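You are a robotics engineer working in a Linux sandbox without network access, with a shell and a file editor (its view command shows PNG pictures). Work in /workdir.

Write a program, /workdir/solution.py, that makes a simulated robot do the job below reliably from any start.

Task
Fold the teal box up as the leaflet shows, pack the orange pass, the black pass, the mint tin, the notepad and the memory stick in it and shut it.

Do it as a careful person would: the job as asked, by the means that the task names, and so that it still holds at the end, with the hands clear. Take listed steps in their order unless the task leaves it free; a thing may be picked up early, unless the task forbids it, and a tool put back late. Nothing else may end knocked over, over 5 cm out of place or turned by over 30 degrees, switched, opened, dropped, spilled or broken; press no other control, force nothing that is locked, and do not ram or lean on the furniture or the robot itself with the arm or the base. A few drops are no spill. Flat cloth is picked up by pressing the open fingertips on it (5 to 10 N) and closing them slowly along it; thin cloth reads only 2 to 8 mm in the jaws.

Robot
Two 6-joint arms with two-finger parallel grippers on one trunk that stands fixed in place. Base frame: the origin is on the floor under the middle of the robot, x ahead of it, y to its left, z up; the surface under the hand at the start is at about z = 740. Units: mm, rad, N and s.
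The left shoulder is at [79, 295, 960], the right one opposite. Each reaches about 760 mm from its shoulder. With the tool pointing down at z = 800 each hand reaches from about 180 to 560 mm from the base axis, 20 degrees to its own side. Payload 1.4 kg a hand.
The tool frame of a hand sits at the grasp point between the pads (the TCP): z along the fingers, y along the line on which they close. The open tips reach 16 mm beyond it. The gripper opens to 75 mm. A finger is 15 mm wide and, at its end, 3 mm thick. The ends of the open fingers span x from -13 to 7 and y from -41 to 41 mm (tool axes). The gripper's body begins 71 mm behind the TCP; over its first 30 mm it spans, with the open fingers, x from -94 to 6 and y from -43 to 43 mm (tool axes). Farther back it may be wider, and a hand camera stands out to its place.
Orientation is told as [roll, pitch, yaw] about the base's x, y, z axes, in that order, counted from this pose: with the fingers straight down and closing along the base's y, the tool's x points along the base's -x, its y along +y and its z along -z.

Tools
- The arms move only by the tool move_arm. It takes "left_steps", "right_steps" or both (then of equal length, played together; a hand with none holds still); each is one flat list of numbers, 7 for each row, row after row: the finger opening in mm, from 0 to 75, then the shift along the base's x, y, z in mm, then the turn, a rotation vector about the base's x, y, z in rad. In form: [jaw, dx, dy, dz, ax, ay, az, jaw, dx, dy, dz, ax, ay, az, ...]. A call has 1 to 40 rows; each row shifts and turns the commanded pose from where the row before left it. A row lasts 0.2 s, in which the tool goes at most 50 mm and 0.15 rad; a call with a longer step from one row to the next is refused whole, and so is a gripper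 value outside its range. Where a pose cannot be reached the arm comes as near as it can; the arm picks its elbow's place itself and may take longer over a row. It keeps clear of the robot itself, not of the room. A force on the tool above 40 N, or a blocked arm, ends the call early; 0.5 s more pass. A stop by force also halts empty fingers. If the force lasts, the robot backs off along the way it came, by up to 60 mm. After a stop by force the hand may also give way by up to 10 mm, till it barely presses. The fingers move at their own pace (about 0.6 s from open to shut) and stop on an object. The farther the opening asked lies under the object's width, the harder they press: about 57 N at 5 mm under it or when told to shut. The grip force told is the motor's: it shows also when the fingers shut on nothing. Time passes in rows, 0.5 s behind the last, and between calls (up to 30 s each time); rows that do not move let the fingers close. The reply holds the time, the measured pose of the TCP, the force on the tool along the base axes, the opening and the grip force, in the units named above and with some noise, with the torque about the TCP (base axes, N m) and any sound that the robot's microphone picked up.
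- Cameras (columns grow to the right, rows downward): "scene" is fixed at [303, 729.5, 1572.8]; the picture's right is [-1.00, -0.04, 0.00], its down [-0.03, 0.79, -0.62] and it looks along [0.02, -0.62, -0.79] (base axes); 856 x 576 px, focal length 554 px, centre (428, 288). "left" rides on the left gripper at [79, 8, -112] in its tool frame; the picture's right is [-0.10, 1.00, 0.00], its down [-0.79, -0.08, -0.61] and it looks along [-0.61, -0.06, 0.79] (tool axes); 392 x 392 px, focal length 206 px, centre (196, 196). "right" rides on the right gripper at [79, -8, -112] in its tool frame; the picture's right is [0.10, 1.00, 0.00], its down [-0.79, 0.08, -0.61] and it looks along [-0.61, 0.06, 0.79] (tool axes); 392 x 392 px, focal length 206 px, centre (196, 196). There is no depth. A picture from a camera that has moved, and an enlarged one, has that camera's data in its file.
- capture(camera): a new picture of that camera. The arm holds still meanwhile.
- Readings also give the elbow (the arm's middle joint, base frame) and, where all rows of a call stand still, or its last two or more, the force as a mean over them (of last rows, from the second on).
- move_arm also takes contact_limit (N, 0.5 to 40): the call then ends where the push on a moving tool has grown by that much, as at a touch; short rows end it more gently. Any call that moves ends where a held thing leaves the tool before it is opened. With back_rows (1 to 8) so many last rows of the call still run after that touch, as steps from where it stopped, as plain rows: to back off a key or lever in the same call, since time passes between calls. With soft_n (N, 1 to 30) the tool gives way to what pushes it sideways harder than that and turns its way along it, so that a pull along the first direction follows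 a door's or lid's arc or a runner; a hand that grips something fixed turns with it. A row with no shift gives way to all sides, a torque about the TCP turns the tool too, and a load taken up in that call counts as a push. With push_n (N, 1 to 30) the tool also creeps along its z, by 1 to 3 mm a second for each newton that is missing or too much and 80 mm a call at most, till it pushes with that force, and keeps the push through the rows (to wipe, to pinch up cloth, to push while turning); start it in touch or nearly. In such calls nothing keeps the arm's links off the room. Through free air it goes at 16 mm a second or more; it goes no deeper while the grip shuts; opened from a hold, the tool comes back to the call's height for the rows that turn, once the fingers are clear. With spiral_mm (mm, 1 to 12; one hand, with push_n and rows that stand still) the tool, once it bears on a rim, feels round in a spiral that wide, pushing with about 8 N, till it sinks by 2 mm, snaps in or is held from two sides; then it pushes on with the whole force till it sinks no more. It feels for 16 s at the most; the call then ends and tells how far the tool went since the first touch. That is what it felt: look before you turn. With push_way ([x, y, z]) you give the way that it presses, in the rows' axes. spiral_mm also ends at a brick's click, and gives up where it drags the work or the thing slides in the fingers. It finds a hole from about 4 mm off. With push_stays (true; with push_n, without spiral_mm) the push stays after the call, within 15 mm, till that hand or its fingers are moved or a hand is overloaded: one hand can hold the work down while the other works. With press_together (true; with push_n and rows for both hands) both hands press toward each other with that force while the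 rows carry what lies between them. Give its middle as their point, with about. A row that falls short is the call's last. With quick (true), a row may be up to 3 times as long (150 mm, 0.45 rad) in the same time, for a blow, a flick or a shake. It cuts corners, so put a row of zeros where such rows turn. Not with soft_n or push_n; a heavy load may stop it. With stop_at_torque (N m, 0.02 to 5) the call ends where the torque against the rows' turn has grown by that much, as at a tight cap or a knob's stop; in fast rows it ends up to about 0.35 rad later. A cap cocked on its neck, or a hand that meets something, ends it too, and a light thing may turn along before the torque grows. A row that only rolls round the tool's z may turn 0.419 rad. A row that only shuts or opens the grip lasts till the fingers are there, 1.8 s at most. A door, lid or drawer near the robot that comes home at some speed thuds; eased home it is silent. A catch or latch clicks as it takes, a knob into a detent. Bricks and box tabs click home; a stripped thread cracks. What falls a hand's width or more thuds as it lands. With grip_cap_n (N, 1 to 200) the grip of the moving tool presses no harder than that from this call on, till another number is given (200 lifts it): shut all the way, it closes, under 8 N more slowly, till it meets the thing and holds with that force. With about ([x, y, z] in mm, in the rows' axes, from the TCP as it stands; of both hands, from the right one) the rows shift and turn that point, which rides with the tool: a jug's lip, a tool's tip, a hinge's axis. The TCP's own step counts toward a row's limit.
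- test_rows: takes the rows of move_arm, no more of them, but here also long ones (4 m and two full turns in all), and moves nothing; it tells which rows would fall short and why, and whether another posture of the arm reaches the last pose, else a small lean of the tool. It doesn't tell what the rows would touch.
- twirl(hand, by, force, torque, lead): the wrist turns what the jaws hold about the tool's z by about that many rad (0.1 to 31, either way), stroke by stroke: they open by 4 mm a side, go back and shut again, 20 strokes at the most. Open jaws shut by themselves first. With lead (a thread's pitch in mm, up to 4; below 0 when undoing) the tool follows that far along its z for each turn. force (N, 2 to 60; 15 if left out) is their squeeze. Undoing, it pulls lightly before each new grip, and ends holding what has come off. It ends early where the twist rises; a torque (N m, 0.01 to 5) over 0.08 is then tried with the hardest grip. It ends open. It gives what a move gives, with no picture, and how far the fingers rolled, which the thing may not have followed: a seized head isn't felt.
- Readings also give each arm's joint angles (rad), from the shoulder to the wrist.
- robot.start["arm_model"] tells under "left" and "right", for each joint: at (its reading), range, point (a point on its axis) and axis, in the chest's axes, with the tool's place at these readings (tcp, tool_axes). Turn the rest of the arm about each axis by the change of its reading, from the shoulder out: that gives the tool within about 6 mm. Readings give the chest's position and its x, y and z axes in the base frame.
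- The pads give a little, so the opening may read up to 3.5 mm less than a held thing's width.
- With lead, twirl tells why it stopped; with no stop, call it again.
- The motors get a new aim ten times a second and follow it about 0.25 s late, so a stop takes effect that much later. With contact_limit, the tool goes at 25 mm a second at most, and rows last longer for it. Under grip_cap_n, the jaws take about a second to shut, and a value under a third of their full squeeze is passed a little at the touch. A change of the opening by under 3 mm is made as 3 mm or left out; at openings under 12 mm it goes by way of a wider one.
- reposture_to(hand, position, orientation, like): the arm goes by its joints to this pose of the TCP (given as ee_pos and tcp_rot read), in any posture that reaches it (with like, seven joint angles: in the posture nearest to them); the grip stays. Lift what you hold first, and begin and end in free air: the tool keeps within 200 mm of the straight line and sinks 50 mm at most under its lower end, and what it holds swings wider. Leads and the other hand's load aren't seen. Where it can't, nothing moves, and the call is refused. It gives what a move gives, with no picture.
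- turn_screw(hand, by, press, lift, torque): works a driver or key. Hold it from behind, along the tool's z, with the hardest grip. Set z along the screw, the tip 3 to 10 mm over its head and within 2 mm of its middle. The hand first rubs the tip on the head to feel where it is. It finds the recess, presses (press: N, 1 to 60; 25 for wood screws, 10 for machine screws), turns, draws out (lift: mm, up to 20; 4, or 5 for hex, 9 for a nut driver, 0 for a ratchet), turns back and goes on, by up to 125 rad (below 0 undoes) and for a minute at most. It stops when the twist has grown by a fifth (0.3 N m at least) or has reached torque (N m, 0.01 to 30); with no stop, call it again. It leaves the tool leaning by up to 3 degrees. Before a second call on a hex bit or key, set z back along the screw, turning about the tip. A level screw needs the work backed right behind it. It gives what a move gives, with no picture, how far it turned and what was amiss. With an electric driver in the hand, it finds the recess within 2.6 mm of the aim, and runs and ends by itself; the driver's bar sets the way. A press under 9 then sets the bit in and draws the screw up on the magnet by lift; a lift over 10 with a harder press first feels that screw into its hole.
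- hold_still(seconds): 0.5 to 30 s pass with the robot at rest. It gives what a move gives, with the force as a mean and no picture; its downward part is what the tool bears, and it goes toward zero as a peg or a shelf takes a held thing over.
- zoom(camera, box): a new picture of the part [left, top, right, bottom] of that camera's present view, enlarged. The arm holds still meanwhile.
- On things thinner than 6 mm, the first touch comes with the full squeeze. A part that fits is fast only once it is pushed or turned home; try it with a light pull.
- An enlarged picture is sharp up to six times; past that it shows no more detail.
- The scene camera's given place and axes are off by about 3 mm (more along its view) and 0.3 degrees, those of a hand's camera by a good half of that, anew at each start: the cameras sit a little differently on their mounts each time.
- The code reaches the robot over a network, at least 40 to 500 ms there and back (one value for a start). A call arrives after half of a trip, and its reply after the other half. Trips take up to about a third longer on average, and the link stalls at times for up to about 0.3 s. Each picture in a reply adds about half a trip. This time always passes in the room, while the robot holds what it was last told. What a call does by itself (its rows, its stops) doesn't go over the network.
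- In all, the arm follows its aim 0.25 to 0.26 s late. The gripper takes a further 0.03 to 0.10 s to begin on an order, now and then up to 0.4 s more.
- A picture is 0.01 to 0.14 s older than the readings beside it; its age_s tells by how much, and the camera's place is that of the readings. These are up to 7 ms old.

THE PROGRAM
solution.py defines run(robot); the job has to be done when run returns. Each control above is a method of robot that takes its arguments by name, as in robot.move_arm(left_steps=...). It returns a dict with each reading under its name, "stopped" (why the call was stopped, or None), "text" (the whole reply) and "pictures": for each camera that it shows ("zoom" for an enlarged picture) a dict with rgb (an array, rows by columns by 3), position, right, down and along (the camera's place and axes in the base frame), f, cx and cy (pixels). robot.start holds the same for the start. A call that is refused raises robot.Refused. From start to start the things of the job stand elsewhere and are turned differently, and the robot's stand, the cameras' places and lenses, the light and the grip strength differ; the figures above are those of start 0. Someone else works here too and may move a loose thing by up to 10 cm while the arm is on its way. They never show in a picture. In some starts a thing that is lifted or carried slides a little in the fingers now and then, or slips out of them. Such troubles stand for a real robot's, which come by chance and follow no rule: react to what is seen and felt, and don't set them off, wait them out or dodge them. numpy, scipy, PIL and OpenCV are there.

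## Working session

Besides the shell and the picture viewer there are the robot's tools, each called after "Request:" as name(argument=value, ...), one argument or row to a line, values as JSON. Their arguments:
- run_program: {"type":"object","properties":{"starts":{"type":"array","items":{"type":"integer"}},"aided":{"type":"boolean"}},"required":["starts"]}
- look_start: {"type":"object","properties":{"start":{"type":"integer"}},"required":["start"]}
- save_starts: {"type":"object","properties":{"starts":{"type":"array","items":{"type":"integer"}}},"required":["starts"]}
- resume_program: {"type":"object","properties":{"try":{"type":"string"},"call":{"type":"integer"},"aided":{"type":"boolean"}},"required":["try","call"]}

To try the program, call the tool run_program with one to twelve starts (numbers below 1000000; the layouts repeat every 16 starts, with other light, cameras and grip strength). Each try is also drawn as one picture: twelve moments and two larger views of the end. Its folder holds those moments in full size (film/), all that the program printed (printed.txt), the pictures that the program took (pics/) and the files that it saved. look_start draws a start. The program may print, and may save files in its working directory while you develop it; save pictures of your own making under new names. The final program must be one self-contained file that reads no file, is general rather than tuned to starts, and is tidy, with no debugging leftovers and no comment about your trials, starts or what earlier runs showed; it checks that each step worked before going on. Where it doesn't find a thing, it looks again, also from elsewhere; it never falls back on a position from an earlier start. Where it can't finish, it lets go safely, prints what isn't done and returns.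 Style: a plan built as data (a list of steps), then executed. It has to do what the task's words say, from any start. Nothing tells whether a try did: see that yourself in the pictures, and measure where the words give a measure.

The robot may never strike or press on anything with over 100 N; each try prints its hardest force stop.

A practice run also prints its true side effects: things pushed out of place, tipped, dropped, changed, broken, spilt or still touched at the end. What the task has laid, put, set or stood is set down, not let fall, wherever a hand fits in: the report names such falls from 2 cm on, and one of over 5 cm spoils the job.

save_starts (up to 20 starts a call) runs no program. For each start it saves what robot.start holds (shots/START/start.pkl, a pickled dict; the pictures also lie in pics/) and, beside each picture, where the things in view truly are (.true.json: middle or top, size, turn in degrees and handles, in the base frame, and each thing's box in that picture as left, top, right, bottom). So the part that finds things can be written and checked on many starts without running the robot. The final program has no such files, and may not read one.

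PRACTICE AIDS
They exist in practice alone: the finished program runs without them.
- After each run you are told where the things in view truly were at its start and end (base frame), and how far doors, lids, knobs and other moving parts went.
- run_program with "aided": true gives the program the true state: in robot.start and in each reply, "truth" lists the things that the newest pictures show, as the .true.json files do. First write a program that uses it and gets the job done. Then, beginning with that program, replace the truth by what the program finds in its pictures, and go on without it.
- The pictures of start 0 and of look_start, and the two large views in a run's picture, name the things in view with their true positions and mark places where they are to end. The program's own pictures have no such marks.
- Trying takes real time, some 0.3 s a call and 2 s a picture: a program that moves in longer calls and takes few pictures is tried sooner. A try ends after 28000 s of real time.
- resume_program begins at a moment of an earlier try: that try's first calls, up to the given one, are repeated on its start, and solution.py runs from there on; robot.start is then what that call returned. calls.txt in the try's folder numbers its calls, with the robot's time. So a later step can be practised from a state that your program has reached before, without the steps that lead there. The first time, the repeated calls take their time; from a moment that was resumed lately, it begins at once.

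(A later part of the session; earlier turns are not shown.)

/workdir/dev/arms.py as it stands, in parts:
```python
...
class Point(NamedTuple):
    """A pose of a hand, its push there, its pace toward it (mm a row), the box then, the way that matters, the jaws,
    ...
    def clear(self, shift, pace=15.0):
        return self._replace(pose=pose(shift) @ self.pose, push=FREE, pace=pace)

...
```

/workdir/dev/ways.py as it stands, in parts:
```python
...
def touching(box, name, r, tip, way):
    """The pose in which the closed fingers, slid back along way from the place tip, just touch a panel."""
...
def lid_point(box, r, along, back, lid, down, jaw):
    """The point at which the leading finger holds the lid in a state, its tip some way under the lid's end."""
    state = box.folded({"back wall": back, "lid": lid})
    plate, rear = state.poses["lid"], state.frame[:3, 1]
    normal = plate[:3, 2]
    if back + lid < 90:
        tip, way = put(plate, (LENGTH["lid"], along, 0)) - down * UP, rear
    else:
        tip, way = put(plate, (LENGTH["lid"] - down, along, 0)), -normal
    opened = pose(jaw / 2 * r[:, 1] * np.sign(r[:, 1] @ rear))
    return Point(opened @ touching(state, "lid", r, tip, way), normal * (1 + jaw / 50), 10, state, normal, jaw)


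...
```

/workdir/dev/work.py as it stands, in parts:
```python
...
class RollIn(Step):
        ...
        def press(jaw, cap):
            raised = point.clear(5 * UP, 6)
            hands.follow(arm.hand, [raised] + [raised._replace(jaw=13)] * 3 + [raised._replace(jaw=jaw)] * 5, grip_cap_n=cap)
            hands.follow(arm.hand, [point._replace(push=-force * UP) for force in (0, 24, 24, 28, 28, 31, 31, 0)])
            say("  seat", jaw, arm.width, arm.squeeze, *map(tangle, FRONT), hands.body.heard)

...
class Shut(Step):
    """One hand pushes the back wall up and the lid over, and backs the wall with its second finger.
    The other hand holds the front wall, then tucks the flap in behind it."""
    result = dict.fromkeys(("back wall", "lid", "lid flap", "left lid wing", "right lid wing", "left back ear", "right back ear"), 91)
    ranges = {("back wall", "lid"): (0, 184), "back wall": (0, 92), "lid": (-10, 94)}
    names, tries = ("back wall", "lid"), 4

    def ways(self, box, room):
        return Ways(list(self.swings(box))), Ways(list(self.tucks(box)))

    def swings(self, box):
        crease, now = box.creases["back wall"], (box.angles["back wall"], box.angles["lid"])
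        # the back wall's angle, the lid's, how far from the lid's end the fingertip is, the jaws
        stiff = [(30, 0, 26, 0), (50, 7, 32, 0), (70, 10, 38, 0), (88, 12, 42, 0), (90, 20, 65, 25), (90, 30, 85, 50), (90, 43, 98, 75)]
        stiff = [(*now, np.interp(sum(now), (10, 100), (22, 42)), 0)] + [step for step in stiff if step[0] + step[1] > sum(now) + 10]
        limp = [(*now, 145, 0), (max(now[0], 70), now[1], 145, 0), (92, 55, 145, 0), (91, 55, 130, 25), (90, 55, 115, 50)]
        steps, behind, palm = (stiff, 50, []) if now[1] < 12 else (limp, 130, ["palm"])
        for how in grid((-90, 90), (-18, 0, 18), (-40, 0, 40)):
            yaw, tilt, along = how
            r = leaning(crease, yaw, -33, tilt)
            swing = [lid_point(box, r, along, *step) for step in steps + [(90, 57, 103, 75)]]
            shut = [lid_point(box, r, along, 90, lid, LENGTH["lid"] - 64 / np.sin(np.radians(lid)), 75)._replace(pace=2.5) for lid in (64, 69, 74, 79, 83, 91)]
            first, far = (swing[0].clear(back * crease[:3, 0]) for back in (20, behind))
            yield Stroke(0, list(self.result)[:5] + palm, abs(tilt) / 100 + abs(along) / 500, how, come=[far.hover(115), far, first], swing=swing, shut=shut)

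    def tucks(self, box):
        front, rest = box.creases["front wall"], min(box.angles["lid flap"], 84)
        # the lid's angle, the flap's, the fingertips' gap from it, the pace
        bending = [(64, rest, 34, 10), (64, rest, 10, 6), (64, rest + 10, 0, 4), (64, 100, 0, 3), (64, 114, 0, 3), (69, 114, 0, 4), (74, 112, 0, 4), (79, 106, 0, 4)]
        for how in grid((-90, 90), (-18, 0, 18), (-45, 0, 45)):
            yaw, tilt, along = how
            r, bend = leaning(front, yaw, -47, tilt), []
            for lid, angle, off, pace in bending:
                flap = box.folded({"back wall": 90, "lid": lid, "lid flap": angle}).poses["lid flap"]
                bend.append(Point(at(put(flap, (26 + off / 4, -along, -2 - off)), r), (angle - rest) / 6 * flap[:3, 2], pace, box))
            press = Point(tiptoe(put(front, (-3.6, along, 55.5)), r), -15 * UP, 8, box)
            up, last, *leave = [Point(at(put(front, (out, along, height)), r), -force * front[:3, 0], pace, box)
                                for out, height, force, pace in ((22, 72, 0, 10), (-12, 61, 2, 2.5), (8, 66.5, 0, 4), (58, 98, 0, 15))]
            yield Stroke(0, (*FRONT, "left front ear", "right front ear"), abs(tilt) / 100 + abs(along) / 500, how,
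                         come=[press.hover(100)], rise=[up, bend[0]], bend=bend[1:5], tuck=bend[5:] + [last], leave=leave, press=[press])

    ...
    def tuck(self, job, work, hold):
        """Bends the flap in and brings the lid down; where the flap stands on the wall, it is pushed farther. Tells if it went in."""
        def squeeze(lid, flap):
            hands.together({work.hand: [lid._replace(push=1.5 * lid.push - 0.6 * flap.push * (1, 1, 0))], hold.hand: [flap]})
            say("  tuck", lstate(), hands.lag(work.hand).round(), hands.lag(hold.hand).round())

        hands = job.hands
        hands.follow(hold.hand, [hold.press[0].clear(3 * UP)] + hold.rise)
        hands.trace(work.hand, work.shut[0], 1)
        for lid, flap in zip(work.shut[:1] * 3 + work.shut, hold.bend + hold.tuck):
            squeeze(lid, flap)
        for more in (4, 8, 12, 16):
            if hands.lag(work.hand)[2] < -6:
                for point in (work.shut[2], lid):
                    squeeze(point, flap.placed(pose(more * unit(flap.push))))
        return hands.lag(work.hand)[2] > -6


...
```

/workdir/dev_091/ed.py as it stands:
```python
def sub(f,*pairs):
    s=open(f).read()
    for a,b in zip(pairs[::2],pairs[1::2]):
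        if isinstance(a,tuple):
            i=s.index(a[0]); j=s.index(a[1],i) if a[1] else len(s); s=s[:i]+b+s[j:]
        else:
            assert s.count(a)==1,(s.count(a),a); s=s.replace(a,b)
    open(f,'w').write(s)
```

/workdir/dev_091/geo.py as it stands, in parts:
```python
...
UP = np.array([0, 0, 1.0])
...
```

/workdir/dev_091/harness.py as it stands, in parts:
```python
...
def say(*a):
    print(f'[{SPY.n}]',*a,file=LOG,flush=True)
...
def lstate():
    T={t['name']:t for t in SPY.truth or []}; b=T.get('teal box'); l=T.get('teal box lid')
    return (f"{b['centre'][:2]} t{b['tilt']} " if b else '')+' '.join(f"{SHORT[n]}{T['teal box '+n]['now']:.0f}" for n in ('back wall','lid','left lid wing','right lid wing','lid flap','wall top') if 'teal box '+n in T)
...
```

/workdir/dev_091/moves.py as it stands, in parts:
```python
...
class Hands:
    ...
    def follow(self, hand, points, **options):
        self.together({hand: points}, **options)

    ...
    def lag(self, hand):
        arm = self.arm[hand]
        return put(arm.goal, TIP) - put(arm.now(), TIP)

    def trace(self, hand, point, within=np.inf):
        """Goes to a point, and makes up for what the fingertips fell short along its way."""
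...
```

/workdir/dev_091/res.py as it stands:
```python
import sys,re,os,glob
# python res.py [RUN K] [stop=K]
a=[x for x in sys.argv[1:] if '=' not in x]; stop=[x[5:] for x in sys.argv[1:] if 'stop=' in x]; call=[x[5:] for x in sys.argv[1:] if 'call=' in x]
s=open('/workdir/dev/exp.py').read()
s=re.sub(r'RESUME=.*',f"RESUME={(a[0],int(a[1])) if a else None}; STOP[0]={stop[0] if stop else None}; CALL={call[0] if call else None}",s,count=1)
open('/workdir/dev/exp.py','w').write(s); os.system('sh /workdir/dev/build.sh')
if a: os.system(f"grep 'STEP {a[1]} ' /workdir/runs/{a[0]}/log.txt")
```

Request:
resume_program(
  try="091_start109",
  call=740,
  aided=true,
)

```text
start 109: the program ran to its end; ended at 1841 s after 99 calls; force stops 0; side effects: none; picture: runs/095_start109/film.png
truly, at the start (base frame, mm): teal box middle [382.0, -137.0, 741.0], turned 31.0 degrees; orange pass middle [371.0, -456.0, 748.0], turned -34.0 degrees; teal box inside top [381.0, -136.0, 743.0], turned 31.0 degrees; black pass middle [572.0, -341.0, 748.0], turned 129.0 degrees; mint tin middle [492.0, 338.0, 749.0], turned -11.0 degrees; notepad middle [458.0, 226.0, 749.0], turned -91.0 degrees; memory stick middle [537.0, 448.0, 749.0], turned -5.0 degrees; teal box left side middle [268.0, -205.0, 741.0], turned to 0.0 degrees (shut 90.0, open 0.0); teal box left front ear middle [328.0, -306.0, 741.0], turned to -0.0 degrees (shut 90.0, open 0.0); teal box front wall middle [443.0, -239.0, 741.0], turned to -0.0 degrees (shut 90.0, open 0.0); teal box wall top middle [458.0, -264.0, 741.0], turned to -0.0 degrees (shut 90.0, open 0.0); teal box left back ear middle [208.0, -104.0, 741.0], turned to 0.0 degrees (shut 90.0, open 0.0); teal box back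 wall middle [322.0, -35.0, 741.0], turned to -0.0 degrees (shut 90.0, open 0.0); teal box inner wall middle [473.0, -289.0, 741.0], turned to -0.0 degrees (shut 90.0, open 0.0); teal box right side middle [497.0, -69.0, 741.0], turned to 0.0 degrees (shut 90.0, open 0.0); teal box right front ear middle [557.0, -170.0, 741.0], turned to -0.0 degrees (shut 90.0, open 0.0)
truly, at the end (base frame, mm): teal box middle [397.0, -113.0, 741.0], turned 0.0 degrees; orange pass middle [343.0, -131.0, 751.0], turned 0.0 degrees; teal box inside top [397.0, -111.0, 743.0], turned 0.0 degrees; black pass middle [453.0, -139.0, 751.0], turned -180.0 degrees; mint tin middle [361.0, -54.0, 752.0], turned 179.0 degrees; notepad middle [437.0, -57.0, 752.0], turned 179.0 degrees; memory stick middle [395.0, -123.0, 752.0], turned -91.0 degrees; teal box wall top middle [397.0, -202.0, 794.0], turned to 90.8 degrees (shut 90.0, open 0.0); teal box lid flap middle [397.0, -166.0, 882.0], turned to 86.6 degrees (shut 90.0, open 0.0); teal box front wall middle [397.0, -205.0, 768.0], turned to 89.5 degrees (shut 90.0, open 0.0); teal box inner wall middle [397.0, -198.0, 768.0], turned to 88.5 degrees (shut 90.0, open 0.0); teal box lid middle [398.0, -83.0, 847.0], turned to 60.2 degrees (shut 90.0, open 0.0); teal box right lid wing middle [498.0, -99.0, 832.0], turned to 93.7 degrees (shut 90.0, open 0.0); teal box left lid wing middle [296.0, -98.0, 832.0], turned to 90.5 degrees (shut 90.0, open 0.0); teal box right side middle [504.0, -113.0, 768.0], turned to 89.5 degrees (shut 90.0, open 0.0); teal box left side middle [291.0, -113.0, 768.0], turned to 90.0 degrees (shut 90.0, open 0.0)
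truly, parts that move: teal box left side turns from 90 (shut) to 0 (open) degrees: 0 at the start, 0 to 90 on the way, 90 at the end; teal box left front ear turns from 90 (shut) to 0 (open) degrees: -0 at the start, -0 to 90 on the way, 89.6 at the end; teal box front wall turns from 90 (shut) to 0 (open) degrees: -0 at the start, -0 to 90.5 on the way, 89.5 at the end; teal box wall top turns from 90 (shut) to 0 (open) degrees: -0 at the start, -0 to 90.8 on the way, 90.8 at the end; teal box left back ear turns from 90 (shut) to 0 (open) degrees: 0 at the start, 0 to 96.5 on the way, 90 at the end; teal box back wall turns from 90 (shut) to 0 (open) degrees: -0 at the start, -0 to 90.8 on the way, 87.1 at the end; teal box inner wall turns from 90 (shut) to 0 (open) degrees: -0 at the start, -0 to 88.7 on the way, 88.5 at the end; teal box right side turns from 90 (shut) to 0 (open) degrees: 0 at the start, 0 to 89.5 on the way, 89.5 at the end
EXC
```

```bash
cd /workdir/runs; d=$(ls -d 0* | tail -1); echo $d; cut -c1-200 $d/log.txt | head -24
```

```text
095_start109
[740] STEP 36 Shut lid t 1628 cpu 0
[740]  settle [1.0] l(-90, 0, 0) r(90, 0, 0) 
[745]  see lrs 389/552 382,-36,0 e2,-1,0 l0,0,2 r1,-3,1
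[749]   swing [394.0, -44.0] t0 B90 Lid55 Fl68 T90 [ 1.  4. -6.]
[756]   tuck [399.0, -63.0] t0 B91 Lid53 Rw94 Fl79 T90 [ -4.  18. -11.] [1. 2. 3.]
[757]   tuck [399.0, -63.0] t0 B91 Lid53 Fl99 T90 [ -4.  18. -11.] [1. 1. 5.]
[758]   tuck [399.0, -69.0] t0 B91 Lid51 Fl121 T90 [ -4.  23. -12.] [ 2. -4.  5.]
[759]   tuck [398.0, -76.0] t0 B91 Lid50 Lw90 Fl144 T90 [ -4.  29. -13.] [  4. -10.   2.]
[760]   tuck [398.0, -76.0] t0 B91 Lid49 Lw90 Fl138 T90 [ -5.  29. -19.] [  4. -15.  -6.]
[761]   tuck [398.0, -76.0] t0 B91 Lid49 Lw90 Fl124 T90 [ -4.  29. -24.] [  3. -16.  -6.]
[762]   tuck [399.0, -79.0] t0 B91 Lid48 Fl106 T90 [ -5.  31. -30.] [  3. -15.  -6.]
[763]   tuck [399.0, -79.0] t0 B91 Lid48 Fl84 T90 [ -6.  31. -34.] [ 2. -6. -1.]
[764]   tuck [399.0, -79.0] t0 B91 Lid48 Fl85 T90 [ -6.  31. -26.] [ 1. -5. -2.]
[765]   tuck [400.0, -79.0] t0 B91 Lid48 Fl86 T90 [ -6.  31. -35.] [ 1. -5. -2.]
[766]   tuck [400.0, -80.0] t0 B91 Lid48 Fl89 T90 [ -6.  31. -26.] [ 1. -5. -3.]
[767]   tuck [400.0, -80.0] t0 B91 Lid48 Fl90 T90 [ -6.  31. -34.] [ 1. -5. -3.]
[768]   tuck [400.0, -80.0] t0 B91 Lid48 Fl93 T90 [ -6.  31. -26.] [ 1. -3. -2.]
[769]   tuck [400.0, -80.0] t0 B91 Lid48 Fl94 T90 [ -6.  30. -33.] [ 1. -3. -1.]
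[770]   tuck [400.0, -80.0] t0 B91 Lid48 Fl96 T90 [ -6.  30. -24.] [ 1.  0. -0.]
[771]   tuck [400.0, -80.0] t0 B91 Lid48 Fl96 T90 [ -6.  31. -33.] [ 1.  1. -0.]
[777]  see lrs 310/468 386,-75,0 e1,-1,0 l1,2,0 r0,-3,0 B75~0(75) B47~0(46) Lid28~0(29)
[777]  see lrs 310/468 386,-75,0 e1,-1,0 l1,2,0 r0,-3,0 B75~0(75) B47~0(46) Lid28~0(29)
[779]  see lrsr 343/541 386,-74,0 e1,0,0 l1,2,0 r0,-2,0 r0,-2,1 B75~0(75) B47~0(46) Lid28~0(29) Fl71~3(79)
[779]  settle [0.32] l(-90, -18, 0) r(90, 0, 0) 
```

```bash
cd /workdir/dev; cat > /tmp/e.py <<'E'
from ed import sub
sub('ways.py','''    return Point(opened @ touching(state, "lid", r, tip, way), normal * (1 + jaw / 50), 10, state, normal, jaw)''',
'''    push = normal * (1 + jaw / 35) if lid < 60 else -4 * UP
    return Point(opened @ touching(state, "lid", r, tip, way), push, 10 if lid < 60 else 2.5, state, -UP, jaw)''')
sub('work.py','(90, 20, 65, 25), (90, 30, 85, 50), (90, 43, 98, 75)]','(90, 18, 70, 25), (90, 28, 95, 50), (90, 43, 111, 75)]',
('            swing = [lid_point(box, r, along, *step)','            first, far'),
'''            swing = [lid_point(box, r, along, *step) for step in steps + [(90, 57, 111, 75), (90, 64, 111, 75)]]
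            shut = [lid_point(box, r, along, 90, lid, 111, jaw) for lid, jaw in ((64, 65), (69, 68), (74, 68), (79, 71), (83, 71), (91, 75))]
''',
'lid._replace(push=1.5 * lid.push - 0.6 * flap.push * (1, 1, 0))','lid._replace(push=lid.push - 0.7 * flap.push * (1, 1, 0))',
'''        hands.follow(hold.hand, [hold.press[0].clear(3 * UP)] + hold.rise)
        hands.trace(work.hand, work.shut[0], 1)
''','''        hands.trace(work.hand, work.swing[-1], 1)
        say("  tuck", lstate(), hands.lag(work.hand).round(), hands.arm[work.hand].trim[:3])
        hands.follow(hold.hand, [hold.press[0].clear(3 * UP)] + hold.rise)
''','(22, 72, 0, 10)','(28, 72, 0, 10)')
E
./py /tmp/e.py; sed -i 's/names, tries = ("back wall", "lid"), 4/names, tries = ("back wall", "lid"), 1/' work.py; python res.py 091_start109 36
```

```text
[740] STEP 36 Shut lid t 1628 cpu 57
```

Request:
resume_program(
  try="091_start109",
  call=740,
  aided=true,
)

```text
start 109: the program ran to its end; ended at 1715 s after 32 calls; force stops 0; side effects: none; picture: runs/096_start109/film.png
truly, at the start (base frame, mm): teal box middle [382.0, -137.0, 741.0], turned 31.0 degrees; orange pass middle [371.0, -456.0, 748.0], turned -34.0 degrees; teal box inside top [381.0, -136.0, 743.0], turned 31.0 degrees; black pass middle [572.0, -341.0, 748.0], turned 129.0 degrees; mint tin middle [492.0, 338.0, 749.0], turned -11.0 degrees; notepad middle [458.0, 226.0, 749.0], turned -91.0 degrees; memory stick middle [537.0, 448.0, 749.0], turned -5.0 degrees; teal box left side middle [268.0, -205.0, 741.0], turned to 0.0 degrees (shut 90.0, open 0.0); teal box left front ear middle [328.0, -306.0, 741.0], turned to -0.0 degrees (shut 90.0, open 0.0); teal box front wall middle [443.0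, -239.0, 741.0], turned to -0.0 degrees (shut 90.0, open 0.0); teal box wall top middle [458.0, -264.0, 741.0], turned to -0.0 degrees (shut 90.0, open 0.0); teal box left back ear middle [208.0, -104.0, 741.0], turned to 0.0 degrees (shut 90.0, open 0.0); teal box back wall middle [322.0, -35.0, 741.0], turned to -0.0 degrees (shut 90.0, open 0.0); teal box inner wall middle [473.0, -289.0, 741.0], turned to -0.0 degrees (shut 90.0, open 0.0); teal box right side middle [497.0, -69.0, 741.0], turned to 0.0 degrees (shut 90.0, open 0.0); teal box right front ear middle [557.0, -170.0, 741.0], turned to -0.0 degrees (shut 90.0, open 0.0)
truly, at the end (base frame, mm): teal box middle [396.0, -46.0, 741.0], turned 0.0 degrees; orange pass middle [341.0, -66.0, 751.0], turned 0.0 degrees; teal box inside top [396.0, -44.0, 743.0], turned 0.0 degrees; black pass middle [451.0, -72.0, 751.0], turned -179.0 degrees; mint tin middle [358.0, 11.0, 752.0], turned 180.0 degrees; notepad middle [434.0, 9.0, 752.0], turned -180.0 degrees; memory stick middle [393.0, -57.0, 752.0], turned -90.0 degrees; teal box lid flap middle [395.0, 7.0, 956.0], turned to 55.5 degrees (shut 90.0, open 0.0); teal box wall top middle [396.0, -135.0, 794.0], turned to 90.5 degrees (shut 90.0, open 0.0); teal box front wall middle [396.0, -138.0, 768.0], turned to 89.5 degrees (shut 90.0, open 0.0); teal box inner wall middle [396.0, -131.0, 768.0], turned to 88.7 degrees (shut 90.0, open 0.0); teal box lid middle [395.0, 53.0, 867.0], turned to 54.1 degrees (shut 90.0, open 0.0); teal box left lid wing middle [293.0, 32.0, 864.0], turned to 90.0 degrees (shut 90.0, open 0.0); teal box right lid wing middle [496.0, 33.0, 864.0], turned to 92.9 degrees (shut 90.0, open 0.0); teal box left side middle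 [289.0, -47.0, 768.0], turned to 90.0 degrees (shut 90.0, open 0.0); teal box right side middle [502.0, -45.0, 768.0], turned to 89.3 degrees (shut 90.0, open 0.0)
truly, parts that move: teal box left side turns from 90 (shut) to 0 (open) degrees: 0 at the start, 0 to 90 on the way, 90 at the end; teal box left front ear turns from 90 (shut) to 0 (open) degrees: -0 at the start, -0 to 90 on the way, 89.6 at the end; teal box front wall turns from 90 (shut) to 0 (open) degrees: -0 at the start, -0 to 90.5 on the way, 89.5 at the end; teal box wall top turns from 90 (shut) to 0 (open) degrees: -0 at the start, -0 to 90.6 on the way, 90.5 at the end; teal box left back ear turns from 90 (shut) to 0 (open) degrees: 0 at the start, 0 to 91.1 on the way, 90 at the end; teal box back wall turns from 90 (shut) to 0 (open) degrees: -0 at the start, -0 to 90.5 on the way, 52.5 at the end; teal box inner wall turns from 90 (shut) to 0 (open) degrees: -0 at the start, -0 to 88.7 on the way, 88.7 at the end; teal box right side turns from 90 (shut) to 0 (open) degrees: 0 at the start, 0 to 89.3 on the way, 89.3 at the end
EXC
```

```bash
cd /workdir/runs; d=$(ls -d 0* | tail -1); echo $d; cut -c1-200 $d/log.txt | head -24
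```

```text
096_start109
[740] STEP 36 Shut lid t 1628 cpu 0
[740]  settle [1.0] l(-90, 0, 0) r(90, 0, 0) 
[745]  see lrs 389/552 382,-36,0 e2,-1,0 l0,0,2 r1,-3,1
[749]   swing [394.0, -44.0] t0 B90 Lid66 Fl68 T91 [ 1.  3. -1.]
[750]   tuck [394.0, -44.0] t0 B90 Lid66 Fl68 T91 [ 1.  2. -1.] [0. 0. 0.]
[752]   tuck [394.0, -45.0] t0 B90 Lid69 Lw90 Fl68 T91 [ 3. -2.  4.] [ 0. -2.  1.]
[753]   tuck [394.0, -45.0] t0 B90 Lid71 Fl68 T91 [ 3. -2.  5.] [ 2. -1.  3.]
[754]   tuck [394.0, -44.0] t0 B86 Lid76 Fl85 T91 [ 3. -5.  6.] [2. 2. 3.]
[755]   tuck [394.0, -42.0] t0 B86 Lid77 Fl80 T91 [ 3. -7.  7.] [1. 6. 2.]
[756]   tuck [395.0, -40.0] t0 B86 Lid79 Fl78 T91 [ 4. -8.  5.] [-0.  2. -5.]
[757]   tuck [395.0, -40.0] t0 B86 Lid80 Fl76 T91 [  4. -10.   1.] [  0.  -2. -16.]
[758]   tuck [395.0, -39.0] t0 B86 Lid80 Fl76 T91 [ 3. -9. -3.] [ -0.  -7. -30.]
[759]   tuck [395.0, -39.0] t0 B86 Lid80 Fl76 T91 [ 3. -9. -7.] [ -1.  -7. -29.]
[760]   tuck [395.0, -39.0] t0 B86 Lid80 Fl75 T91 [ 4. -9.  1.] [ -1.  -4. -29.]
[761]   tuck [396.0, -35.0] t0 B88 Lid86 Fl55 T90 [  3. -11.  -1.] [ -3.  -1. -11.]
[764]   91 [395.0, -43.0] t0 B90 Lid87 Lw90 Fl38 T90 [ 5. -1. -5.]
[770]  see lrs 265/418 382,-38,0 e0,-1,0 l1,1,0 r1,-2,0 B107~0 B58~1 Lid49~2(54) Fl91~3(56)!
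[772]  see lrsl 370/566 382,-37,0 e1,0,0 l1,0,0 r2,-1,0 l-2,0,-5 B109~0 B56~1 Lid53~1(54) Fl72~2(56)!
  File "solution.py", line 2351, in run
    main(robot)
    ~~~~^^^^^^^
  File "solution.py", line 2403, in main
    execute(job,plan)
    ~~~~~~~^^^^^^^^^^
```

```bash
cd /workdir; ls; wc -l dev/*.py
```

```text
__pycache__
dev
dev_089
dev_091
dev_mid
dev_old
pics
runs
shots
solution.py
start0
   227 dev/arms.py
    92 dev/box.py
    14 dev/calls.py
    39 dev/dry.py
     8 dev/ed.py
    12 dev/exp.py
    44 dev/exp_070_tuck.py
    12 dev/exp_base.py
   214 dev/eyes.py
     8 dev/fb.py
   180 dev/geo.py
   101 dev/harness.py
    24 dev/lay.py
    18 dev/load.py
   190 dev/look.py
    14 dev/maps.py
   202 dev/moves.py
    13 dev/pics.py
     7 dev/res.py
   129 dev/room.py
     5 dev/setmain.py
    18 dev/sm.py
    93 dev/survey.py
    13 dev/t.py
    76 dev/things.py
    17 dev/tools.py
    12 dev/tr.py
     6 dev/tx.py
    52 dev/vt.py
    11 dev/vw.py
   176 dev/ways.py
   711 dev/work.py
  2738 total
```

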